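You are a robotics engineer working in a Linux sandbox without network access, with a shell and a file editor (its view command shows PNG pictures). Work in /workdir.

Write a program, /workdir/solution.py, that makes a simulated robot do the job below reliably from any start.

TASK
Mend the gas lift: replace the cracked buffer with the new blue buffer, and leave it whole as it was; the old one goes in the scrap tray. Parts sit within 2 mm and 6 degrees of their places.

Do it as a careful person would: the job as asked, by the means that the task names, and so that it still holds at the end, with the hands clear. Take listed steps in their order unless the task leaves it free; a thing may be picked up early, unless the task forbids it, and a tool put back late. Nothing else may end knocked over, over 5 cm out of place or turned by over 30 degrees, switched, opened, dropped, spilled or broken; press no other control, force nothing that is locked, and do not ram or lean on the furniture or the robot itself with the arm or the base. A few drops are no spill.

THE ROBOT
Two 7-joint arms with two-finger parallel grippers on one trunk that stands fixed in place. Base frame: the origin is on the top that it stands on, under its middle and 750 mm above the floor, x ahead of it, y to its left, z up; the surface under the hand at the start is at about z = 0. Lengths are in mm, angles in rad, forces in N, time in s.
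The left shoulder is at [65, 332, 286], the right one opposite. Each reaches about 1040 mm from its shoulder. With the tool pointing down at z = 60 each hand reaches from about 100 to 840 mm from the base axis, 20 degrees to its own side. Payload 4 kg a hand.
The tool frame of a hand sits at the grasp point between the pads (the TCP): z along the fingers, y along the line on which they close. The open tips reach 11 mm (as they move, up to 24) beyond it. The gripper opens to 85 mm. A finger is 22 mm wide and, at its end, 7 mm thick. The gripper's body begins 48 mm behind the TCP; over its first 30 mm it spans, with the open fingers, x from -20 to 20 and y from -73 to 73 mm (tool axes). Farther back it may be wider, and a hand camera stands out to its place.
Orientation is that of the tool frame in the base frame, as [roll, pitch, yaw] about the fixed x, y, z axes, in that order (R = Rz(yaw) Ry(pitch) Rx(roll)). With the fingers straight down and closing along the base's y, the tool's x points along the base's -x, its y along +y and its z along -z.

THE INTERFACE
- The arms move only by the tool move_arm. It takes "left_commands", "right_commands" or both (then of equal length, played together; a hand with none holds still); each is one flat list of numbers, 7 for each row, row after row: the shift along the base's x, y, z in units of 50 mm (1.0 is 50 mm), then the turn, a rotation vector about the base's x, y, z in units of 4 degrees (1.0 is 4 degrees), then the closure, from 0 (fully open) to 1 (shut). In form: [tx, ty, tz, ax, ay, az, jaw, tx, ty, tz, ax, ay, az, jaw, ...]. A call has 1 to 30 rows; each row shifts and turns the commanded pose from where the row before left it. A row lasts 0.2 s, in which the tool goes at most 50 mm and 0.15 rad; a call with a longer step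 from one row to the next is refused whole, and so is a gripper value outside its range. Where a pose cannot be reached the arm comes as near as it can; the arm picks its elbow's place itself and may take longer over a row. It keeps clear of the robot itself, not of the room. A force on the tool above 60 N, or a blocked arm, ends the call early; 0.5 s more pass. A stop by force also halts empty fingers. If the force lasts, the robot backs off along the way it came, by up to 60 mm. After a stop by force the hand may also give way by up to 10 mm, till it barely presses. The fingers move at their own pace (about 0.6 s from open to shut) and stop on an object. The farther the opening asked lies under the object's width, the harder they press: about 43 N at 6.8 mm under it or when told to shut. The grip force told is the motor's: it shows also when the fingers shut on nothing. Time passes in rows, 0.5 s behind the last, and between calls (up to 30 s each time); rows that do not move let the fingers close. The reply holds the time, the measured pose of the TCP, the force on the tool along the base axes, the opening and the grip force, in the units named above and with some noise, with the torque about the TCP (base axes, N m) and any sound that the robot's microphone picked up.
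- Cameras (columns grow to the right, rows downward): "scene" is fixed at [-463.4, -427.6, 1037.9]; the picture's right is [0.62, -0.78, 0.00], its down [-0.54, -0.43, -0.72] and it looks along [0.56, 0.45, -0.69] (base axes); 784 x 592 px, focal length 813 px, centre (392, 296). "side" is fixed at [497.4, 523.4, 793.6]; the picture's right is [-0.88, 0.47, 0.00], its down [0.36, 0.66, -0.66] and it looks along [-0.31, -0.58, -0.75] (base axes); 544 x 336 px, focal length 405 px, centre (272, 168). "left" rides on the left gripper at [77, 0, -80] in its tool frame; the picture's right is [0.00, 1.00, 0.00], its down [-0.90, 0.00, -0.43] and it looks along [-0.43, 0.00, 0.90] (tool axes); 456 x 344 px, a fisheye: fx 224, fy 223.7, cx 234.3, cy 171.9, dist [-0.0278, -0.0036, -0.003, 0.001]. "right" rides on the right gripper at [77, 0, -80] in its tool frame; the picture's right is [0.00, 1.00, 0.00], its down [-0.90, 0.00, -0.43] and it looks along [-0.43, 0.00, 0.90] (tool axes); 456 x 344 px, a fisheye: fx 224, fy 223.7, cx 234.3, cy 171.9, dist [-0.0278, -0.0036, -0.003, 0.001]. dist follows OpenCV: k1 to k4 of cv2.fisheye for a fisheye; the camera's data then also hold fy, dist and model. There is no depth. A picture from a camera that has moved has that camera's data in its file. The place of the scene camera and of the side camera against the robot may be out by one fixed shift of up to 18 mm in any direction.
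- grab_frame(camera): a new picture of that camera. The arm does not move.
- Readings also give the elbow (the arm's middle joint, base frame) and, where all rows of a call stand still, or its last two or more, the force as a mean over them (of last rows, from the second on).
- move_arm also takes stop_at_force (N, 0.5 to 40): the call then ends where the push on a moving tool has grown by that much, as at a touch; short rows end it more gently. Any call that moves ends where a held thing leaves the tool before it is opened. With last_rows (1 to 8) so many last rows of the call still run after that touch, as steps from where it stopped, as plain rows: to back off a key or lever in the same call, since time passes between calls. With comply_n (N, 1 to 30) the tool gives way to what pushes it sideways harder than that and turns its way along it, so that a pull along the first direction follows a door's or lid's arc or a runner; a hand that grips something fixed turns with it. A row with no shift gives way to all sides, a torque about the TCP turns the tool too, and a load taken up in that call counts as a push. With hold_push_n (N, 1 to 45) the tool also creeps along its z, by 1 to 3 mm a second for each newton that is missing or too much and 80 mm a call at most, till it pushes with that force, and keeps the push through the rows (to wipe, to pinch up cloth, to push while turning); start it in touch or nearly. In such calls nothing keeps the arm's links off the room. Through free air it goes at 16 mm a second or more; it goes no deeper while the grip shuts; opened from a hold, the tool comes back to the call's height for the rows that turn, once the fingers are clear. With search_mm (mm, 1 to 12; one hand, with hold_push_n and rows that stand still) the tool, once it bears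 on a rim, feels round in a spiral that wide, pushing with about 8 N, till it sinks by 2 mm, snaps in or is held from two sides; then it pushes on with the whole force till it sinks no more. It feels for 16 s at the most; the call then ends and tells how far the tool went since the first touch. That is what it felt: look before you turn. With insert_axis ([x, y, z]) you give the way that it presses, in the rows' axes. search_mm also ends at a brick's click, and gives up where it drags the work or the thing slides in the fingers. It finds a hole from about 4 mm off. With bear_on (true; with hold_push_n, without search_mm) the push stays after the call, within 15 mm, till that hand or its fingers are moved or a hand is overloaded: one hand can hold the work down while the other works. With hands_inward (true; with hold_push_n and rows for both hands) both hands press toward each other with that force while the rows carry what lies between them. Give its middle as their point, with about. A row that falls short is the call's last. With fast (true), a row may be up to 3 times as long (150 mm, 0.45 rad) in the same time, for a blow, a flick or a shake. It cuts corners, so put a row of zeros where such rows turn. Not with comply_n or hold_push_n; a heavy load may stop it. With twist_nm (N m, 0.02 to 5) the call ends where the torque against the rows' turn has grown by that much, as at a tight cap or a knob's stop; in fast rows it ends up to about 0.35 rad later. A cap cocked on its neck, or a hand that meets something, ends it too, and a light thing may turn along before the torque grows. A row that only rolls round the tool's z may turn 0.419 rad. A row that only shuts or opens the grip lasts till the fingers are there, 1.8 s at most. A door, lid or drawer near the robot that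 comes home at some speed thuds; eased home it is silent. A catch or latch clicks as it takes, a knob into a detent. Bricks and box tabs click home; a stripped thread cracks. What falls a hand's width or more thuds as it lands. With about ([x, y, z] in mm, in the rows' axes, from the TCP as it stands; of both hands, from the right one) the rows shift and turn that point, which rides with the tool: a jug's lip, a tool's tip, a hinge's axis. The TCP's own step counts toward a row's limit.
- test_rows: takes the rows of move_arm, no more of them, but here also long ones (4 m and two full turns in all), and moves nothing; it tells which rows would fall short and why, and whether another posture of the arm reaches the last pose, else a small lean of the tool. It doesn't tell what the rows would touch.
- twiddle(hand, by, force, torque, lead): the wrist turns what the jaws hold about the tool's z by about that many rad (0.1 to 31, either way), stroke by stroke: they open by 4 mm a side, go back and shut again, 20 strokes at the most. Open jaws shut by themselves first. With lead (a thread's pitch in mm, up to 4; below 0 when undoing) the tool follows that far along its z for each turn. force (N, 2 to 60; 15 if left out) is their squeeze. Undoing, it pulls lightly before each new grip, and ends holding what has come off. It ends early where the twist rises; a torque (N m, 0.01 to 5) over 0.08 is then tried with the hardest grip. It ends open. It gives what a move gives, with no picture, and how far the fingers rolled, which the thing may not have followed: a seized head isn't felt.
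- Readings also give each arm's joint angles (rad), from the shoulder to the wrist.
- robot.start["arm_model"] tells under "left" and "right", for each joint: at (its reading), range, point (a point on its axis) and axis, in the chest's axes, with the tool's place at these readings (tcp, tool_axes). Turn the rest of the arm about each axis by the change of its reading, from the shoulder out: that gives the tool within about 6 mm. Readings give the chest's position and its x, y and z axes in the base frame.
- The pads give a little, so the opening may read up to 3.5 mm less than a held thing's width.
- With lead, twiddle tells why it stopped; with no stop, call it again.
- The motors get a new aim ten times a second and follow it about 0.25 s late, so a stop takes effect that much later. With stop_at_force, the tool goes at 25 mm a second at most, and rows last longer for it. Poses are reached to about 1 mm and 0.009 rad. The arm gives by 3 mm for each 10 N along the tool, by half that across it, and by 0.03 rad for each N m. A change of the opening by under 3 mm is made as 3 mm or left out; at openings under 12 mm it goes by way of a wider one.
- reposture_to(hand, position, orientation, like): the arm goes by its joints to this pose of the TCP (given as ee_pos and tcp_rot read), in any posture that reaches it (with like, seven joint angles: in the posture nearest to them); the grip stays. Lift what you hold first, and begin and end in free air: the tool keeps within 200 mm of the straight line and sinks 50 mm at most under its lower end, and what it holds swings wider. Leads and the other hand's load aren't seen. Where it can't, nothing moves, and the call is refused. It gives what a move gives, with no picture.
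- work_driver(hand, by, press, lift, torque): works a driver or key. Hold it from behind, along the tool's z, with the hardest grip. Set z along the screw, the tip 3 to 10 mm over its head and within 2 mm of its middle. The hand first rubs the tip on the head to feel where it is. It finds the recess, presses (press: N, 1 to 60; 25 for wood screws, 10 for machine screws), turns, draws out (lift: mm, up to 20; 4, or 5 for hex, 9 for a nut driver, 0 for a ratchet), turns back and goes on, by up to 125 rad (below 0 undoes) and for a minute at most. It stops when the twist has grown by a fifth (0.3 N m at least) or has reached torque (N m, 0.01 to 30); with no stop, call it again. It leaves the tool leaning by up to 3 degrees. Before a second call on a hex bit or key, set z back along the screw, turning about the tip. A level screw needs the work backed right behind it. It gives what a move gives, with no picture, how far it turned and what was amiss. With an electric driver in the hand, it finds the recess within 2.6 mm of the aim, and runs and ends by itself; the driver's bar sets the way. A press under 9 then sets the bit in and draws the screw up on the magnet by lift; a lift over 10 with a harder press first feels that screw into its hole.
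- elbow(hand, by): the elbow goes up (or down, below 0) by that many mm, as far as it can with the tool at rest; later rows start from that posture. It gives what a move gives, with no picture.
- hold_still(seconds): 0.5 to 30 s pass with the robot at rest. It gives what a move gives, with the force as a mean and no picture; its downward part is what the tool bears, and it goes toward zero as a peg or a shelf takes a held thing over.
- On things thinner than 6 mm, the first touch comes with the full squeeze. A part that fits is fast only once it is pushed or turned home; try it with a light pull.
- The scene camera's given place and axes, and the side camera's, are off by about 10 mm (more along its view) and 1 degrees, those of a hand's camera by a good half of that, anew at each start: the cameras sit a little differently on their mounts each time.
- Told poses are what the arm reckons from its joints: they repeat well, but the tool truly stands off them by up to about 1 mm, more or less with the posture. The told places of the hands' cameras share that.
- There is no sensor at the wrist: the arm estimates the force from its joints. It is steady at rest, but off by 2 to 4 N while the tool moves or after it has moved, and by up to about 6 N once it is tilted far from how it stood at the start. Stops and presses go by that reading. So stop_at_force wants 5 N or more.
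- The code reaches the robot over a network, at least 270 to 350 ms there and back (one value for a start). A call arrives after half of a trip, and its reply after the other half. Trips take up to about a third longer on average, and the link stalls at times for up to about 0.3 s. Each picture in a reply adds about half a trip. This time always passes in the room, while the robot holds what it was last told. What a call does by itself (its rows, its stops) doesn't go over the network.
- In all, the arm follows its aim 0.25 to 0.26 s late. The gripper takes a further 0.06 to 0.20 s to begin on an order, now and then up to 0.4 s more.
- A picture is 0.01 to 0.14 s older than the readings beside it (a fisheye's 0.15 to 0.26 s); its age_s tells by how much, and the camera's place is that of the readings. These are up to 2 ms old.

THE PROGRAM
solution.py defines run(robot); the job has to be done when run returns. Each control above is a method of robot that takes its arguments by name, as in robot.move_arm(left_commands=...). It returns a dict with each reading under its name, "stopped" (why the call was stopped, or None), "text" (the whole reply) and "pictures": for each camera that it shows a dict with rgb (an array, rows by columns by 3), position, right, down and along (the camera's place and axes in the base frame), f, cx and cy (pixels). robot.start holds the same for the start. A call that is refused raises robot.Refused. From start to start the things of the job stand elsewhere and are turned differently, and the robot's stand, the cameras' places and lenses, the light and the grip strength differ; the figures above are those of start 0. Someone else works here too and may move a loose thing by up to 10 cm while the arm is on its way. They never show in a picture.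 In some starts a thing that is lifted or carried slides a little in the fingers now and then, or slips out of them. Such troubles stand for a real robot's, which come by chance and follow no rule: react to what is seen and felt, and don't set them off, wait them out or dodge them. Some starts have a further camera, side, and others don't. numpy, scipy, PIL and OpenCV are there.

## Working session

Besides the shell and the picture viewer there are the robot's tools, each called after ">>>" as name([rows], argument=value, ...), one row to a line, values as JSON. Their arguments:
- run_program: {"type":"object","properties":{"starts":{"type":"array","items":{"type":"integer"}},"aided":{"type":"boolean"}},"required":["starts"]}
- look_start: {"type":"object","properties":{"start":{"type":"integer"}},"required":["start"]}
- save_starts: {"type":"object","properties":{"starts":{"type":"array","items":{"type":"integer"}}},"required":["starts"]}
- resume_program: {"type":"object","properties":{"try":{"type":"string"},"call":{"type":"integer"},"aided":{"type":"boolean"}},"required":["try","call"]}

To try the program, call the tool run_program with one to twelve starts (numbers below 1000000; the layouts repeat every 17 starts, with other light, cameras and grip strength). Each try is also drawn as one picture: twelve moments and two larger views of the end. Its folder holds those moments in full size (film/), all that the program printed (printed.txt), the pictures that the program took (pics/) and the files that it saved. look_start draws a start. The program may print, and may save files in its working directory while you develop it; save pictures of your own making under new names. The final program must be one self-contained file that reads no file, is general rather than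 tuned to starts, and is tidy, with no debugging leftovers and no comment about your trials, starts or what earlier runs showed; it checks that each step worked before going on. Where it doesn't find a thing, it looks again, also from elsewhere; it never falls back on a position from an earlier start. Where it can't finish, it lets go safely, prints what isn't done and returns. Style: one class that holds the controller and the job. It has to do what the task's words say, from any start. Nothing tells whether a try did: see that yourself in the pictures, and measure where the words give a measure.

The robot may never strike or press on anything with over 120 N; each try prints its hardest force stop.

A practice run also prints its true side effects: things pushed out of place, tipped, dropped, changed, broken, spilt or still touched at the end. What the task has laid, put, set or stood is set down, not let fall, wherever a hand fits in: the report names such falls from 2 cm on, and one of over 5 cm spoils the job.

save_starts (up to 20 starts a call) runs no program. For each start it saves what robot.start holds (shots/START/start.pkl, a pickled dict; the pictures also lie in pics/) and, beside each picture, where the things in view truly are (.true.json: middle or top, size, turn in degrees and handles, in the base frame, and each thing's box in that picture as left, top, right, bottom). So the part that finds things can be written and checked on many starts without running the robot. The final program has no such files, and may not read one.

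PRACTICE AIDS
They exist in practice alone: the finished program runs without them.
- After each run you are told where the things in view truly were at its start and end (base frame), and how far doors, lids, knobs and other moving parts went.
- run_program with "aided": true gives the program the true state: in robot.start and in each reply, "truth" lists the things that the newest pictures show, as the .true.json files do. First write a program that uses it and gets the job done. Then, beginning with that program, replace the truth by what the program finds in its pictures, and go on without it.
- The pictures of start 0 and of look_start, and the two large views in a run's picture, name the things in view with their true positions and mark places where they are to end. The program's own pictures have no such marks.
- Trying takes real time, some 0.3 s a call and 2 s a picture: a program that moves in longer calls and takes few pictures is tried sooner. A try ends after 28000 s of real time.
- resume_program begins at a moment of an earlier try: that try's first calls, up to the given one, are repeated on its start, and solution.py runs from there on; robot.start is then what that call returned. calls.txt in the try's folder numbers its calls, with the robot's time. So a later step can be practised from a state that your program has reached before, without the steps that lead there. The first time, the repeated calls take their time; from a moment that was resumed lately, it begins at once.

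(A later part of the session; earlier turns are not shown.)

```bash
cd /workdir && ls && wc -l core.py devtail.py && sed -n 1,420p core.py
```

```text
build.py
cam0.py
core.py
core_v1.py
core_v2.py
core_v3.py
devtail.py
ds.py
e1.py
e10.py
e11.py
e12.py
e2.py
e3.py
e4.py
e5.py
e6.py
e7.py
e8.py
e9.py
job.py
lib0.py
mont.py
off.py
p1.py
p2.py
p3.py
p4.py
p5.py
p6.py
p7.py
p8.py
pbase.py
pics
runs
shots
solution.py
start0
t1.py
t10.py
t11.py
t12.py
t2.py
t3.py
t4.py
t5.py
t6.py
t7.py
t8.py
t9.py
v
vis.py
 1125 core.py
   53 devtail.py
 1178 total
"""Mend a gas lift: strip it, swap its cracked buffer for the blue one and build it up again.

One arm does the job. A pose is (x, y, z, yaw, lean): fingers down, turned about the vertical and
leaning about the line on which they close. Lengths are in mm, angles in rad, forces in N.
"""
import re
from types import SimpleNamespace

import cv2
import numpy as np
from scipy.optimize import least_squares
from scipy.spatial.transform import Rotation

UP = np.array([0., 0., 1.])
RISE = np.array([0., 0., 1., 0., 0.])

FULL_OPENING = 85.
FINGER = 24.                    # fingertips beyond the tool point
UPPER_ARM, FOREARM = 421., 314.
WRIST = 309.5                   # wrist behind the tool point
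REACH = 258., 718.              # easy range of the distance from shoulder to wrist
GIVE = .55                      # by which the arm yields to a steady push, per newton
HAND = np.array([               # spheres round the hand, in the tool frame: x, y, z, radius
    [77, 0, -80, 42], [0, 45, -55, 32], [0, -45, -55, 32], [0, 0, -110, 55], [0, 0, -175, 85]], float)

ROD_TOP = 209.
BOARD_TOP = 9.
PEG_SEAT, PEG_TOP = 18., 25.
TRAY_FLOOR, TRAY_RIM = 4., 30.
HOVER = 28.                     # gap under a part, or under the fingertips, when looking
CRUISE = 260., 355.             # range of heights for crossing the table
FLAT_LEAN = .15                 # upright fingers ride over a washer that lies flat; their corners pinch it
PATIENCE = 8                    # mishaps with one part before giving up

# From the top down: colour, radius, bore radius, height, seat on the rod, tool point above the underside,
# greatest lean of the tool.
PARTS = {
    'cap': ('red', 10., 0., 14., 199., 26.5, .45),
    'top washer': ('steel', 13., 5., 2., 196., 20.5, .15),
    'tube': ('black', 25., 0., 127., 65., 127., .3),
    'upper washer': ('steel', 13., 5., 2., 188., 20.3, .15),
    'bearing': ('brass', 11., 5., 6., 182., 25.5, .15),
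    'lower washer': ('steel', 13., 5., 2., 180., 19.5, .15),
    'cracked buffer': ('brown', 11., 4.5, 18., 162., 28., .45),
    'new buffer': ('blue', 11., 4.5, 18., 162., 28., .45),
}

TABLE_TOP = 117, 137, 120       # its red, green and blue in white light

# Ranges of hue, saturation and value.
COLOURS = {
    'yellow': ((35, 58), (.47, 1), (.3, 1)),
    'wood': ((28, 58), (.17, .47), (.45, 1)),
    'green': ((80, 170), (.08, .5), (.25, 1)),
    'red': ((-15, 13), (.33, 1), (.18, 1)),
    'blue': ((200, 240), (.42, 1), (.2, 1)),
    'brown': ((16, 36), (.3, .7), (.1, .6)),
    'brass': ((15, 60), (.15, 1), (.25, 1)),
    'steel': ((-60, 300), (0, .15), (.27, .9)),
    'black': ((-60, 300), (0, .5), (0, .33)),
}


def heading(angle):
    return np.stack([np.cos(angle), np.sin(angle)], -1)


def spin(angle):
    return np.array([[np.cos(angle), -np.sin(angle)], [np.sin(angle), np.cos(angle)]])


def at_height(xy, z):
    xy = np.asarray(xy, float)
    return np.concatenate([xy, np.broadcast_to(z, xy.shape[:-1])[..., None]], -1)


def grid(centre, span, step):
    steps = np.arange(-span, span + step / 2, step)
    return np.asarray(centre, float)[:2] + np.stack(np.meshgrid(steps, steps, indexing='ij'), -1)


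def tool_axes(pose):
    return Rotation.from_euler('ZY', pose[3:5]).as_matrix() * [-1, 1, -1]


def colour_cast(picture):
    """A camera's gains for red, green and blue, judged by the green table top."""
    rgb = np.float32(picture['rgb'])
    hue, saturation, value = cv2.split(cv2.cvtColor(rgb / 255, cv2.COLOR_RGB2HSV))
    gains = np.median(rgb[(hue > 70) & (hue < 190) & (saturation > .07) & (value > .25)], 0) / TABLE_TOP
    return np.float32(gains / gains.mean())


def as_view(picture, cast):
    return SimpleNamespace(
        rgb=np.float32(picture['rgb']) / cast, eye=np.array(picture['position'], float),
        axes=np.array([picture[axis] for axis in ('right', 'down', 'along')], float).T,
        focal=np.array([picture['f'], picture.get('fy', picture['f'])]),
        middle=np.array([picture['cx'], picture['cy']]),
        dist=picture['dist'] if picture.get('model') == 'fisheye' else None)


def remounted(view, mount):
    """The view with its camera shifted and turned in its own axes."""
    return SimpleNamespace(**{**vars(view), 'eye': view.eye + view.axes @ mount[:3],
                              'axes': view.axes @ Rotation.from_rotvec(mount[3:6]).as_matrix()})


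def project(view, points):
    local = (points - view.eye) @ view.axes
    radius = np.hypot(local[..., 0], local[..., 1]) + 1e-9
    angle = np.minimum(np.arctan2(radius, local[..., 2]), 1.4)
    spread = np.tan(angle) if view.dist is None else angle * np.polyval([*view.dist[::-1], 1], angle ** 2)
    return view.middle + view.focal * local[..., :2] * (spread / radius)[..., None]


def in_line(view, point, z):
    """Where the line of sight through a point meets a height."""
    return (view.eye + (point - view.eye) * (z - view.eye[2]) / (point[2] - view.eye[2]))[:2]


def sample(image, pixels, how=cv2.INTER_CUBIC):
    pixels = pixels.astype(np.float32)
    return cv2.remap(image, pixels[..., 0], pixels[..., 1], how)


def coloured(view, colour):
    smooth = cv2.GaussianBlur(view.rgb / 255, (0, 0), .7)
    hsv = cv2.cvtColor(smooth, cv2.COLOR_RGB2HSV)
    hsv[..., 0] = (hsv[..., 0] + 60) % 360 - 60
    low, high = np.array(COLOURS[colour]).T
    return ((hsv >= low) & (hsv <= high)).all(-1).astype(np.float32)


def tinted(view, weights):
    return cv2.GaussianBlur(view.rgb @ np.float32(weights), (0, 0), .6)


def colour_map(views, colour, points):
    """For each point, the share of the views that see it in this colour."""
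    votes = seen = 0
    for view in views:
        pixels = project(view, points)
        votes = votes + sample(coloured(view, colour), pixels, cv2.INTER_LINEAR)
        seen = seen + sample(np.float32(view.rgb.max(-1) > 45), pixels, cv2.INTER_LINEAR)
    return np.float32(votes / np.maximum(seen, 1))


def find_square(views, thing):
    """Rough (x, y, turn) of a flat square of one colour anywhere on the table, and a score up to 1."""
    cells = grid((350, 0), 760, 4)
    shares = colour_map(views, thing.colour, at_height(cells, thing.top))
    best = -1, None
    for turn in np.radians(np.arange(0, 90, 5)):
        beyond = abs(grid((0, 0), 180, 4) @ spin(turn)).max(-1) - thing.half.mean()
        inside, around = beyond < -4, (beyond > 6) & (beyond < 26)
        kernel = np.float32(inside / inside.sum() - around / around.sum())
        scores = cv2.filter2D(shares, -1, kernel, borderType=cv2.BORDER_CONSTANT)
        if scores.max() > best[0]:
            best = scores.max(), np.r_[cells.reshape(-1, 2)[scores.argmax()], turn]
    return best[1], best[0]


def traced(view, points, outward):
    """Pixels of points on level rims, and the rims' outward normals in the picture."""
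    pixels, ahead = project(view, np.array([points, points + .1 * np.cross(UP, outward)]))
    normals = (ahead - pixels)[..., ::-1] * [-1, 1]
    return pixels, normals / np.linalg.norm(normals, axis=-1, keepdims=True)


def silhouette(view, rim, outward, bottom, top):
    facing = ((view.eye[:2] - rim) * outward).sum(1) > 0
    return traced(view, at_height(rim, np.where(facing, bottom, top)), at_height(outward, 0))


def slab_outline(view, pose, half, top):
    sides = np.repeat(heading(np.arange(4) * np.pi / 2), 24, 0)
    along = np.tile(np.linspace(-.92, .92, 24), 4)[:, None] * sides @ spin(np.pi / 2)
    turn = spin(pose[2]).T
    return silhouette(view, pose[:2] + (sides + along) * half @ turn, sides @ turn, 0, top)


def round_outline(view, xy, radius, bottom, top):
    outward = heading(np.linspace(0, 2 * np.pi, 60, endpoint=False))
    return silhouette(view, xy + radius * outward, outward, bottom, top)


def find_edges(field, pixels, normals, reach):
    """Where the field falls most steeply along each normal, whether clearly so, and whether in view."""
    steps = np.arange(-reach - 1, reach + 1.01, .25)
    profile = sample(field, pixels[:, None] + steps[:, None] * normals[:, None])
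    fall = profile[:, :-8] - profile[:, 8:]
    strength = fall.max(1)
    near_peak = abs(np.arange(fall.shape[1]) - fall.argmax(1)[:, None]) <= 6
    weight = np.maximum(fall - .6 * strength[:, None], 0) * near_peak
    offset = weight @ steps[4:-4] / (weight.sum(1) + 1e-9)
    half = np.array(field.shape[::-1]) / 2
    in_view = (abs(pixels - half) < half - 5).all(1) & (np.linalg.norm(pixels - half, axis=1) < .92 * half[0])
    clear = strength > max(12, .4 * np.percentile(strength, 80))
    return pixels + offset[:, None] * normals, clear & in_view, in_view


def fit_outlines(fields, outlines, guess, spread, reaches):
    """Parameters that lay outlines(parameters) on the fields' edges, and the share of points that fit."""
    guess, spread = np.array(guess, float), np.array(spread, float)
    step = np.zeros(len(guess))
    for reach in reaches:
        lines = outlines(guess + step * spread)
        found = [find_edges(field, *line, reach) for field, line in zip(fields, lines)]
        targets, clear, in_view = (np.concatenate(column) for column in zip(*found))
        normals = np.concatenate([line[1] for line in lines])

        def misses(trial):
            pixels = np.concatenate([line[0] for line in outlines(guess + trial * spread)])
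            return np.r_[((pixels - targets) * normals).sum(1)[clear], .3 * trial]

        result = least_squares(misses, step, loss='cauchy', f_scale=max(.4, reach / 8), max_nfev=12)
        step = result.x
    fitting = (abs(result.fun[:clear.sum()]) < 1).sum()
    return guess + step * spread, fitting / max(in_view.sum(), len(in_view) / 2)


def rim_scores(view, centres, rims):
    """How well edges in the picture follow level circles (radius, height, all round?) about each centre."""
    image = cv2.GaussianBlur(view.rgb, (0, 0), .5)
    middle = centres.mean(0)
    points, outward = [], []
    for radius, height, all_round in rims:
        ways = at_height(heading(np.linspace(0, 2 * np.pi, 48 if radius > 6 else 24, endpoint=False)), 0)
        ways = ways[all_round | (ways @ (view.eye - middle) > radius)]
        points.append(radius * ways + height * UP)
        outward.append(ways)
    points = np.concatenate(points)
    normals = traced(view, middle + points, np.concatenate(outward))[1]
    pixels = project(view, centres[:, None] + points)
    across, along = (np.linalg.norm(sample(image, pixels + way) - sample(image, pixels - way), axis=-1)
                     for way in (.7 * normals, .7 * normals[:, ::-1] * [-1, 1]))
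    return ((across - along) / (across + along + 20)).mean(1)


def match_rims(view, xy, z, rims, span):
    """The best place within span of xy for a round thing whose underside is at z, and its score."""
    for reach, step in ((span, .75), (.8, .2)):
        centres = at_height(grid(xy, reach, step).reshape(-1, 2), z)
        scores = rim_scores(view, centres, rims)
        xy = centres[scores.argmax(), :2]
    return xy, scores.max()


def find_circles(view, radius, z):
    """The dozen likeliest places in a view for a level circle at this height."""
    cells = grid(view.eye, 360, 1.5)
    plan = sample(view.rgb, project(view, at_height(cells, z)))
    slope = np.gradient(plan, axis=0) + 1j * np.gradient(plan, axis=1)
    edges = (slope ** 2).sum(-1) / ((abs(slope) ** 2).sum(-1) + 60)
    offsets = grid((0, 0), 30, 1.5) @ [1, 1j]
    ring = np.exp(-((abs(offsets) - radius) / 1.3) ** 2 + 2j * np.angle(offsets))
    scores = cv2.filter2D(edges.real, -1, ring.real) + cv2.filter2D(edges.imag, -1, ring.imag)
    peaks = scores == cv2.dilate(scores, np.ones((13, 13)))
    return cells[peaks][np.argsort(-scores[peaks])[:12]]


def unit(vectors):
    return vectors / (np.linalg.norm(vectors, axis=-1, keepdims=True) + 1e-9)


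def tipped(tip, toward):
    """The axis of a thing that is tipped from upright toward a heading."""
    return at_height(np.sin(tip)[..., None] * heading(toward), np.cos(tip))


def depth(part, tip):
    """How far the lowest point of a tipped part lies under its middle."""
    return part.height / 2 * abs(np.cos(tip)) + part.radius * abs(np.sin(tip))


def shape_scores(view, mask, part, middles, axes, margin):
    """For each pose of a cylinder, by how much a mask is fuller just inside its outline than just outside."""
    around = np.r_[np.linspace(.1, 3.04, 9), np.linspace(3.24, 6.18, 9), [0] * 7, [np.pi] * 7][:, None]
    along = np.r_[[1] * 9, [-1] * 9, np.tile(np.linspace(-.8, .8, 7), 2)][:, None]
    middles, axes = middles[:, None], axes[:, None]
    rays = unit(middles - view.eye)
    side = unit(np.cross(rays, axes))
    ahead, across = np.cross(side, rays), np.cross(side, axes)
    flatness = (ahead * across).sum(-1, keepdims=True)
    rims = part.radius * (np.cos(around) * side + np.sin(around) * np.sign(flatness) * across)
    outward = margin * unit(np.cos(around) * (abs(flatness) + .01) * side + np.sin(around) * ahead)
    points = middles + rims + part.height / 2 * along * axes
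    inside, outside = (sample(mask, project(view, points + way), cv2.INTER_LINEAR) for way in (-outward, outward))
    return (inside - outside).mean(1)


def fit_shape(views, part, xy, ground, tips):
    """The middle, tip, heading and score of a coloured part that rests on ground(xy) near xy, within a range of tips."""
    random = np.random.default_rng(0)
    masks = [cv2.GaussianBlur(coloured(view, part.colour), (0, 0), .8) for view in views]
    size = max(part.radius, part.height / 3)
    poses = np.r_[xy, np.mean(tips), 0] + random.uniform(-1, 1, (5000, 4)) * [size, size, .2, np.pi]
    for scale in np.geomspace(1, .06, 9):
        poses[:, 2] = poses[:, 2].clip(*tips)
        axes = tipped(poses[:, 2], poses[:, 3])
        lowest = poses[:, :2] - part.height / 2 * axes[:, :2] * (poses[:, 2:3] < 1.55)
        middles = at_height(poses[:, :2], ground(lowest) + depth(part, poses[:, 2]))
        margin = max(.3 * part.radius * scale, .1 * part.radius)
        scores = np.mean([shape_scores(view, mask, part, middles, axes, margin) for view, mask in zip(views, masks)], 0)
        order = np.argsort(-scores)
        best = poses[order[0]], middles[order[0]], scores[order[0]]
        poses = np.repeat(poses[order[:60]], 25, 0) + random.normal(0, scale, (1500, 4)) * [.2 * size, .2 * size, .3, .4]
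    return best


class GasLiftRepair:
    """Drives one arm and its camera through the repair. A step that can't be done raises RuntimeError."""

    def __init__(self, robot):
        self.robot = robot
        self.reading = robot.start
        self.heard = []

        self.hand = self.shoulder = self.other_shoulder = self.untwisted = self.work_yaw = None
        self.aim = self.axes = None             # the commanded pose and its tool axes
        self.opening = FULL_OPENING
        self.held = None
        self.hang = FINGER                      # how far under the tool point the held part ends
        self.ahead = 0.                         # how far ahead of the tool point it was gripped

        self.tool_in_camera = None
        self.mount = np.zeros(6)
        self.casts = {name: colour_cast(robot.start['pictures'][name]) for name in ('left', 'right', 'scene')}
        self.jaw_middles = [0.]
        self.views = []

        self.stand = self.slab('stand', 'yellow', (1, 0, -1), (70, 70), 12.)
        self.board = self.slab('peg board', 'wood', (1, -.7, -.3), (97.5, 97.5), BOARD_TOP)
        self.tray = self.slab('scrap tray', 'red', (1, -1, 0), (55, 55), 20.)
        self.rod = None
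        self.pegs, self.pins = [], []           # pegs take washers; pins are only in the way
        self.parts = [self.part(name, *details) for name, details in PARTS.items()]
        self.cap, _, self.tube, self.greasy_washer, _, _, self.old_buffer, self.new_buffer = self.parts
        self.covering = self.parts[:-2]

    @staticmethod
    def slab(name, colour, tint, half, top):
        return SimpleNamespace(name=name, colour=colour, tint=tint, half=np.array(half, float), top=top, pose=None)

    @staticmethod
    def part(name, colour, radius, bore, height, seat, hang, lean):
        underside, top = (2., 4.) if name == 'bearing' else (0., height)
        rims = [(radius, top, True)]
        if name != 'tube':
            rims.append((radius, underside, False))
        if bore:
            rims.append((bore, top, True))
        ways = heading(np.linspace(0, 2 * np.pi, 24, endpoint=False))
        face = at_height(np.linspace(.6 * radius * ways, .85 * radius * ways, 3), top)
        return SimpleNamespace(name=name, colour=colour, radius=radius, height=height, seat=seat, hang=hang,
                               lean=lean, rims=rims, face=face, site=None, leads=[], trim=0., mishaps=0)

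    @staticmethod
    def site(base, xy, z, top=0., pinned=False):
        """A place for a part's underside, on base or on the table, with a top to clear; a pin's, if pinned."""
        spot = np.array(xy, float) if base is None else (xy - base.pose[:2]) @ spin(base.pose[2])
        return SimpleNamespace(base=base, spot=spot, z=z, top=top, pinned=pinned)

    @staticmethod
    def where(site):
        return site.spot if site.base is None else site.base.pose[:2] + spin(site.base.pose[2]) @ site.spot

    def seat(self, part):
        return self.site(self.stand, self.where(self.rod), part.seat, ROD_TOP, True)

    def is_seat(self, site):
        return site is not None and site.pinned and site.base is self.stand

    @staticmethod
    def is_flat(part, site):
        return part.height < 3 and site.z < 12

    # The arm

    def read(self, name):
        return self.reading[f'{self.hand}_{name}']

    def use_arm(self, hand):
        self.hand = hand
        start = self.robot.start
        self.axes = Rotation.from_euler('xyz', self.read('tcp_rot')).as_matrix()
        self.aim = np.r_[self.read('ee_pos'), np.arctan2(-self.axes[0, 1], self.axes[1, 1]), 0.]
        self.shoulder = self.shoulder_of(hand)
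        self.other_shoulder = self.shoulder_of('left' if hand == 'right' else 'right')
        away = self.aim[:2] - self.shoulder[:2]
        twist = np.sign(start['arm_model'][hand]['axis'][6][2]) * self.read('joint angles')[6]
        turned = self.aim[3] - np.arctan2(away[1], away[0]) - twist
        self.untwisted = np.pi + 2 * np.pi * np.round((turned - np.pi) / (2 * np.pi))
        view = as_view(start['pictures'][hand], self.casts[hand])
        self.tool_in_camera = (start[f'{hand}_ee_pos'] - view.eye) @ view.axes

    def shoulder_of(self, hand):
        start = self.robot.start
        point = np.array(start['arm_model'][hand]['point'])
        return start['chest position'] + np.r_[point[0, :2], point[1, 2]] @ np.array(start['chest axes'])

    def rows(self, poses):
        rows, before, axes = [], self.aim, self.axes
        for pose in poses:
            turn = Rotation.from_matrix(tool_axes(pose) @ axes.T).as_rotvec()
            rows.append([*(pose - before)[:3] / 50, *np.degrees(turn) / 4, 1 - self.opening / FULL_OPENING])
            before, axes = pose, tool_axes(pose)
        return rows

    def command(self, rows):
        return {f'{self.hand}_commands': [float(value) for row in rows for value in row]}

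    def reachable(self, poses):
        text = self.robot.test_rows(**self.command(self.rows(poses)))['text']
        if 'fall short' in text: self.dev('REFUSED', np.array(poses[-1]), len(poses), text[:420].replace('\n', ' / '))  #D
        return 'fall short' not in text

    def steps(self, goals, stride, start=None):
        poses = [self.aim if start is None else start]
```

```bash
cd /workdir && sed -n 420,800p core.py
```

```text
        poses = [self.aim if start is None else start]
        for goal in goals:
            change = goal - poses[-1]
            count = int(np.ceil(max(np.linalg.norm(change[:3]) / stride, np.linalg.norm(change[3:]) / .13, 1e-6)))
            poses.extend(np.linspace(poses[-1], goal, count + 1)[1:])
        return poses[1:]

    def drive(self, rows, **options):
        self.reading = self.robot.move_arm(**self.command(rows), **options)
        self.dev_text()  #D
        for line in self.reading['text'].splitlines():
            if line.startswith('heard'):
                self.heard += re.findall('pop|snap|thud', line)

    def play(self, poses, **options):
        """Goes through the poses, one a row. Tells whether the arm was stopped on the way."""
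        for first in range(0, len(poses), 30):
            chunk = poses[first:first + 30]
            self.drive(self.rows(chunk), **options)
            if self.reading['stopped']:
                self.aim = min(chunk, key=lambda pose: np.linalg.norm(pose[:3] - self.read('ee_pos'))).copy()
                self.follow_tool()
                self.aim[2] = self.read('ee_pos')[2]
            else:
                self.aim, self.axes = chunk[-1].copy(), tool_axes(chunk[-1])
            self.check_grip()
            if self.reading['stopped']:
                return True
        return False

    def follow_tool(self):
        """Takes the measured pose as the commanded one where the two have parted."""
        place = np.array(self.read('ee_pos'))
        self.aim[:3] = np.where(abs(place - self.aim[:3]) > .8, place, self.aim[:3])
        measured, self.axes = Rotation.from_euler('xyz', self.read('tcp_rot')).as_matrix(), tool_axes(self.aim)
        if Rotation.from_matrix(measured @ self.axes.T).magnitude() > .015:
            self.axes = measured

    def check_grip(self):
        if self.held is not None and self.read('width') < self.opening + 1:
            part, self.held, self.hang = self.held, None, FINGER
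            raise RuntimeError(f'the {part.name} slipped out of the fingers')

    def move(self, *goals, stride=35.):
        """A move through free air that ends at rest. It is made up for once if it ends astray."""
        for way in (goals, goals[-1:]):
            if self.play(self.steps(way, stride) + [goals[-1]] * 3):
                raise RuntimeError(f"the arm was stopped: {self.reading['stopped']}")
            astray = np.linalg.norm(self.read('ee_pos') - self.aim[:3])
            self.follow_tool()
            if astray < 4:
                return
            self.dev('ASTRAY', self.aim - goals[-1])  #D
        raise RuntimeError('the arm did not get to where it was sent')

    def feel_down(self, lowest, expected):
        """Sinks till it touches, and tells whether it did. At an unexpected height a touch has to come twice."""
        last = np.inf
        while self.aim[2] > lowest + .6:
            heights = [self.aim[2]]
            while heights[-1] > lowest:
                close = any(z - 3 < heights[-1] < z + 7 for z in (*expected, last))
                heights.append(max(lowest, heights[-1] - (1. if close else 4.)))
            poses = [self.aim + (z - self.aim[2]) * RISE for z in heights[1:]]
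            if not self.play(poses + poses[-1:], stop_at_force=7):
                break
            self.dev('touch', self.aim[2] - np.array(expected))  #D
            if any(abs(self.aim[2] - z) < 1 for z in (*expected, last)):
                return True
            last = self.aim[2]
        return False

    def press(self, force, **options):
        """Pushes straight down with a steady force."""
        self.drive(self.rows([self.aim] * (2 if options else 10)), hold_push_n=force, **options)
        self.aim[:3] = self.read('ee_pos') - (0 if options else GIVE * force) * UP
        self.axes = Rotation.from_euler('xyz', self.read('tcp_rot')).as_matrix()
        self.check_grip()

    def set_jaws(self, *openings):
        self.drive([[0] * 6 + [1 - opening / FULL_OPENING] for opening in openings])
        self.opening = openings[-1]

    def route(self, start, goal, hang):
        """Up, across and down, as high as the things on the way need and the arm's length allows."""
        distance = np.linalg.norm((goal - start)[:2])
        if distance < 25 and abs(goal - start)[3:].max() < .2:
            return [goal]
        line, things = np.linspace(start, goal, 7), self.obstacles()
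        near = np.linalg.norm(line[:, None, :2] - things[:, :2], axis=-1).min(0) < things[:, 2] + 125
        height = max(start[2], goal[2], CRUISE[0] * (distance > 200), *(things[near, 3] + hang + 20))
        for pose in line:
            pose[2] = min(height, CRUISE[1])
            while pose[2] > min(start[2], goal[2]) + 5 and self.overreach(pose) > 4:
                pose[2] -= 5
        return [*line, goal]

    def can_travel(self, goal):
        return self.reachable(self.route(self.aim, goal, self.hang))

    def travel(self, goal):
        if not self.can_travel(goal):
            raise RuntimeError('a place is out of reach')
        self.move(*self.route(self.aim, goal, self.hang))

    # Choosing how to stand

    def wrist(self, pose):
        return pose[:3] - WRIST * tool_axes(pose)[:, 2] - self.shoulder

    def overreach(self, pose):
        """By about how far a pose lies outside the easy range of the elbow and of the wrist's bend."""
        wrist = self.wrist(pose)
        length = np.linalg.norm(wrist)
        cosine = (length ** 2 + FOREARM ** 2 - UPPER_ARM ** 2) / (2 * length * FOREARM)
        forearm_rise = np.arcsin(wrist[2] / length) - np.arccos(np.clip(cosine, -1, 1))
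        bend = forearm_rise + pose[4] * np.cos(pose[3] - np.arctan2(wrist[1], wrist[0]))
        return max(REACH[0] - length, length - REACH[1], 200 * (bend - .38), 0)

    def obstacles(self, but=None):
        """Upright cylinders (x, y, radius, top) that the hand has to keep clear of."""
        things = [[*self.stand.pose[:2], 27, ROD_TOP + 4]]
        things += [[*self.where(peg), 7, PEG_TOP] for peg in self.pegs + self.pins]
        return np.array(things + [[*self.where(part.site), part.radius, part.site.z + part.height + 2]
                                  for part in self.loose_parts() if part is not but])

    def loose_parts(self):
        return [part for part in self.parts if part.site and not self.is_seat(part.site)]

    def strain(self, pose, rise, opening=0., obstacles=()):
        """A cost for working from a pose up to rise above it: zero if it is roomy and in easy reach."""
        wrist = self.wrist(pose)
        twist = pose[3] - np.arctan2(wrist[1], wrist[0]) - self.untwisted
        cost = .4 * max(self.overreach(pose), self.overreach(pose + rise * RISE)) + 20 * max(abs(twist) - 2.45, 0)
        cost += .15 * max(205 - np.linalg.norm((wrist + self.shoulder - self.other_shoulder)[:2]), 0)
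        if len(obstacles):
            fingers = [[x, side * (opening / 2 + y), z, radius] for x in (-6, 6) for side in (-1, 1)
                       for y, z, radius in ((0, 18, 7), (4, 18, 7), (8, 0, 10))]
            spheres = np.r_[HAND, fingers]
            centres = pose[:3] + spheres[:, :3] @ tool_axes(pose).T
            beside = np.linalg.norm(centres[:, None, :2] - obstacles[:, :2], axis=-1) - obstacles[:, 2]
            gaps = np.hypot(np.maximum(beside, 0), np.maximum(centres[:, 2:] - obstacles[:, 3], 0)) - spheres[:, 3:]
            cost += .5 * max(6 - gaps.min(), 0)
        return cost

    def grasp_pose(self, part, site, yaw, lean):
        """The pose that holds a part at a site, the fingertips as low whatever the lean."""
        hang, ahead = part.hang + part.trim, 18 * np.sin(lean)
        if self.is_flat(part, site):
            hang, ahead = FINGER - .4, FINGER * np.sin(lean) - 8 * np.sign(lean)
        height = site.z + hang - FINGER * (1 - np.cos(lean)) + 11 * abs(np.sin(lean))
        return np.r_[self.where(site) + ahead * heading(yaw), height, yaw, lean]

    @staticmethod
    def lift_at(part, site):
        """How far the hand hovers above its grasp at a site."""
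        return max(site.top - site.z, min(part.height, 10)) + HOVER

    @staticmethod
    def opening_for(part):
        return 2 * part.radius + max(11, .8 * part.radius)

    def grasps(self, part, site, lean):
        """(cost, pose) of the two best grasps at a site with this lean."""
        obstacles = self.obstacles()
        obstacles = obstacles[np.linalg.norm(obstacles[:, :2] - self.where(site), axis=1) > 6]
        choices = []
        for turn in np.radians(np.arange(-300, 301, 12)):
            pose = self.grasp_pose(part, site, self.work_yaw + turn, lean)
            strain = self.strain(pose, self.lift_at(part, site), self.opening_for(part), obstacles)
            choices.append((strain + .5 * abs(turn), pose))
        return sorted(choices, key=lambda choice: choice[0])[:2]

    def plan(self, part, targets):
        """The target, and the poses at both ends, of the easiest way to bring a part to one of the targets."""
        if self.held:
            leans = [self.aim[4]]
        elif self.is_flat(part, part.site):
            leans = [FLAT_LEAN, -FLAT_LEAN]
        else:
            leans = [lean for lean in np.arange(-6, 7) * .075 if abs(lean) < part.lean + .01]
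        plans = []
        for lean in leans:
            starts = [(0, None)] * 2 if self.held else self.grasps(part, part.site, lean)
            plans += [(first + second + 8 * abs(lean), target, start, end) for target in targets
                      for (first, start), (second, end) in zip(starts, self.grasps(part, target, lean))]
        for cost, target, start, end in sorted(plans, key=lambda plan: plan[0])[:40]:
            way = [self.aim]
            if not self.held:
                above = start + self.lift_at(part, part.site) * RISE
                way = [*self.route(self.aim, above, FINGER), start, above]
            if self.reachable([*way, *self.route(way[-1], end + self.lift_at(part, target) * RISE, part.hang), end]):
                self.dev('plan', part.name, cost, start, end)  #D
                return target, start, end
        raise RuntimeError(f'there is no way to carry the {part.name}')

    # Seeing

    def look(self):
        view = as_view(self.robot.grab_frame(camera=self.hand)['pictures'][self.hand], self.casts[self.hand])
        self.dev_picture()  #D
        view.tool = view.eye + view.axes @ self.tool_in_camera
        return remounted(view, self.mount)

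    def survey(self):
        """Finds the stand, the board and the tray roughly, from higher up if the first pictures don't do."""
        views = [as_view(self.robot.start['pictures'][name], cast) for name, cast in self.casts.items()]
        for attempt in range(2):
            scores = {}
            for thing in (self.stand, self.board, self.tray):
                thing.pose, scores[thing.name] = find_square(views, thing)
            self.dev('survey', scores)  #D
            if min(scores.values()) > .45:
                return
            views = []
            for hand in ('left', 'right'):
                self.use_arm(hand)
                self.move(np.r_[self.shoulder[0] + 330, .6 * self.shoulder[1], 480, self.aim[3], 0])
                views.append(self.look())
        raise RuntimeError(f'the {min(scores, key=scores.get)} was not found')

    def choose_arm(self):
        """Takes the arm with the most reach to spare, and puts the other one aside."""
        places = ((self.stand, 190, 0), (self.stand, 360, 0), (self.board, 40, 0), (self.tray, 35, 90))

        def spare(hand):
            lengths = [(np.linalg.norm(np.r_[thing.pose[:2], z + WRIST] - self.shoulder_of(hand)), allowance)
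                       for thing, z, allowance in places]
            return min(min(length - REACH[0], REACH[1] - length) + allowance for length, allowance in lengths)

        idle, working = sorted(('left', 'right'), key=spare)
        self.dev('arm', working, spare(working), spare(idle))  #D
        pegs = self.board.pose[:2] + grid((0, 0), 60, 60).reshape(-1, 2)
        ends = np.r_[pegs, [self.stand.pose[:2], self.tray.pose[:2]]]
        self.use_arm(idle)
        self.fold_arm(np.linspace(self.shoulder_of(working)[:2], ends, 12).reshape(-1, 2))
        self.use_arm(working)

        def strain(yaw):
            return (3 * self.strain(np.r_[self.stand.pose[:2], 200, yaw, 0], 0) + .05 * abs(yaw - self.aim[3])
                    + np.mean([self.strain(np.r_[xy, 40, yaw, 0], 0, 36, self.obstacles()) for xy in pegs]))

        self.work_yaw = min(self.aim[3] + np.arange(-3.2, 3.3, .1), key=strain)

    def fold_arm(self, busy):
        """Draws the hand in to its shoulder, and swings it no farther than it takes to leave busy places free."""
        away = self.aim[:2] - self.shoulder[:2]
        bearing = np.arctan2(away[1], away[0])

        def folded(swing):
            return np.r_[self.shoulder[:2] + 165 * heading(bearing + swing), 440, self.aim[3] + swing, 0]

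        def cost(swing):
            return max(250 - np.linalg.norm(busy - folded(swing)[:2], axis=1).min(), 0) / 30 + abs(swing)

        for swing in sorted(np.sign(self.shoulder[1]) * np.arange(0, 2.5, .1), key=cost):
            way = [folded(part) for part in np.linspace(0, swing, 6)]
            if self.reachable(way):
                self.dev('fold', swing, cost(swing), way[-1])  #D
                self.move(*way)
                return

    def calibrate(self):
        """Finds how the camera truly sits on the hand, by looking at the stand and the board from all sides."""
        away = self.stand.pose[:2] - self.shoulder[:2]
        inward = np.sign(np.arctan2(away[1], away[0]) + self.untwisted - self.work_yaw)
        views = []
        for turn, ahead, z in ((0, 30, 340), (1, 40, 290), (2, 0, 265), (2, 65, 250), (1, 0, 265), (0, 65, 250),
                               (0, 0, 265)):
            yaw = self.work_yaw + inward * turn
            goal = np.r_[self.stand.pose[:2] + ahead * heading(yaw), z, yaw, 0]
            if self.can_travel(goal):
                self.travel(goal)
                views.append(self.look())
                if len(views) == 1:
                    self.stand.pose = find_square(views, self.stand)[0]
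        if len(views) < 4:
            raise RuntimeError('the stand is out of reach')
        self.stand.pose, self.board.pose = (find_square(views, thing)[0] for thing in (self.stand, self.board))

        def outlines(values):
            lines = []
            for view in (remounted(view, values[:6]) for view in views):
                lines += [slab_outline(view, values[6:9], self.stand.half, self.stand.top),
                          slab_outline(view, values[9:12], values[12:14], self.board.top),
                          round_outline(view, values[6:8] + values[14:], cap.radius, cap.seat, cap.seat + 13.5)]
            return lines

        cap = self.cap
        fields = [tinted(view, tint) for view in views for tint in (self.stand.tint, self.board.tint, (1, -1, 0))]
        guess = np.r_[np.zeros(6), self.stand.pose, self.board.pose, self.board.half, 0, 0]
        spread = [6] * 3 + [.012] * 3 + [10, 10, .1] * 2 + [3, 3, 1, 1]
        values, share = fit_outlines(fields, outlines, guess, spread, (20, 14, 10, 6, 3, 2))
        self.dev('calibration', len(views), share, values[:3], 1000 * values[3:6], values[6:])  #D
        if share < .5:
            raise RuntimeError('the stand and the board could not be measured')
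        self.mount, self.stand.pose, self.board.pose, self.board.half = np.split(values[:14], [6, 9, 12])
        self.views = [remounted(view, self.mount) for view in views]
        self.track(self.stand, self.views[-1])
        rod = fit_outlines(fields[-1:], lambda xy: [round_outline(self.views[-1], xy, cap.radius, cap.seat,
                                                                  cap.seat + 13.5)], values[6:8], [3, 3], (4, 2))[0]
        self.rod = self.site(self.stand, rod, ROD_TOP)
        self.dev('rod offset', self.rod.spot)  #D
        for part in (*self.covering, self.old_buffer):
            part.site = self.seat(part)

    def track(self, thing, view):
        """Updates the pose of the stand, the board or the tray from a view. Tells whether it was seen."""
        if thing is self.tray:
            pose, score = find_square([view], thing)
            self.dev('track tray', pose, score)  #D
            if score > .55:
                thing.pose = pose
            return score > .55
        field, guess = tinted(view, thing.tint), thing.pose
        for attempt in range(2):
            pose, share = fit_outlines([field], lambda pose: [slab_outline(view, pose, thing.half, thing.top)],
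                                       guess, [10, 10, .1], (10, 5, 2))
            self.dev('track', thing.name, pose - thing.pose, share)  #D
            if share > .4:
                thing.pose = pose
                return True
            guess = find_square([view], thing)[0]
            guess[2] += np.round((thing.pose[2] - guess[2]) / (np.pi / 2)) * np.pi / 2
        return False

    def overlook(self, xy, z):
        """A view down on a place, from a pose within easy reach near it."""
        choices = [np.r_[cell, z, self.work_yaw + turn, 0] for cell in grid(xy, 120, 20).reshape(-1, 2)
                   for turn in (0, -.6, .6)]

        def cost(pose):
            off_centre = np.linalg.norm(pose[:2] - 15 * heading(pose[3]) - xy)
            return self.strain(pose, 0, 40, self.obstacles()) + off_centre / 40 + abs(pose[3] - self.work_yaw)

        for pose in sorted(choices, key=cost)[:40:4]:
            if self.can_travel(pose):
                self.travel(pose)
                return self.look()
        raise RuntimeError('a place to look at is out of reach')

    def map_board(self):
        """Finds the pegs and the new buffer."""
        view = self.overlook(self.board.pose[:2], 130)
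        self.views.append(view)
        if not self.track(self.board, view):
            raise RuntimeError('the peg board was not found')
        rims = [(7, 0, False), (7, PEG_SEAT - BOARD_TOP, True), (3, PEG_TOP - BOARD_TOP - 1, True)]
        cells = self.board.pose[:2] + grid((0, 0), 84, 1.5).reshape(-1, 2) @ spin(self.board.pose[2]).T
        scores = rim_scores(view, at_height(cells, BOARD_TOP), rims)
        for _ in range(8):
            xy, score = match_rims(view, cells[scores.argmax()], BOARD_TOP, rims, 1.5)
            scores[np.linalg.norm(cells - xy, axis=1) < 20] = -1
            blue = colour_map([view], 'blue', at_height(grid(xy, 4, 2), PEG_SEAT)).mean()
            self.dev('peg', self.site(self.board, xy, 0).spot, score, blue)  #D
            if score > .14 and blue < .3:
                kind = self.pegs if score > .28 and len(self.pegs) < 5 else self.pins
                kind.append(self.site(self.board, xy, PEG_SEAT, PEG_TOP, True))
        self.new_buffer.site = self.spot(self.new_buffer, view)

    def ground(self, xy):
        """The site on whatever lies under a point: the board, the stand's plate, the tray or the table."""
        for base, z, top in ((self.board, BOARD_TOP, 0), (self.stand, self.stand.top, 0),
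                             (self.tray, TRAY_FLOOR, TRAY_RIM)):
            if (abs((xy - base.pose[:2]) @ spin(base.pose[2])) < base.half).all():
                return self.site(base, xy, z, top)
        return self.site(None, xy, 0.)

    def bare_table(self, cells):
        """Which cells of a grid showed the bare table top in any of the first views."""
        return np.max([colour_map([view], 'green', at_height(cells, 0)) for view in self.views], 0) > .5

    def match(self, part, xy, z, view, span):
        """The best place near xy for a part, and how well its rims match there; zero if the colour is wrong."""
        xy, score = match_rims(view, xy, z, part.rims, span)
        share = sample(coloured(view, part.colour), project(view, part.face + at_height(xy, z)),
                       cv2.INTER_LINEAR).mean()
        self.last_match = score, share  #D
        return xy, score * (share > (.55 if part.colour == 'steel' else .3))

    def sight(self, part, site, view):
```

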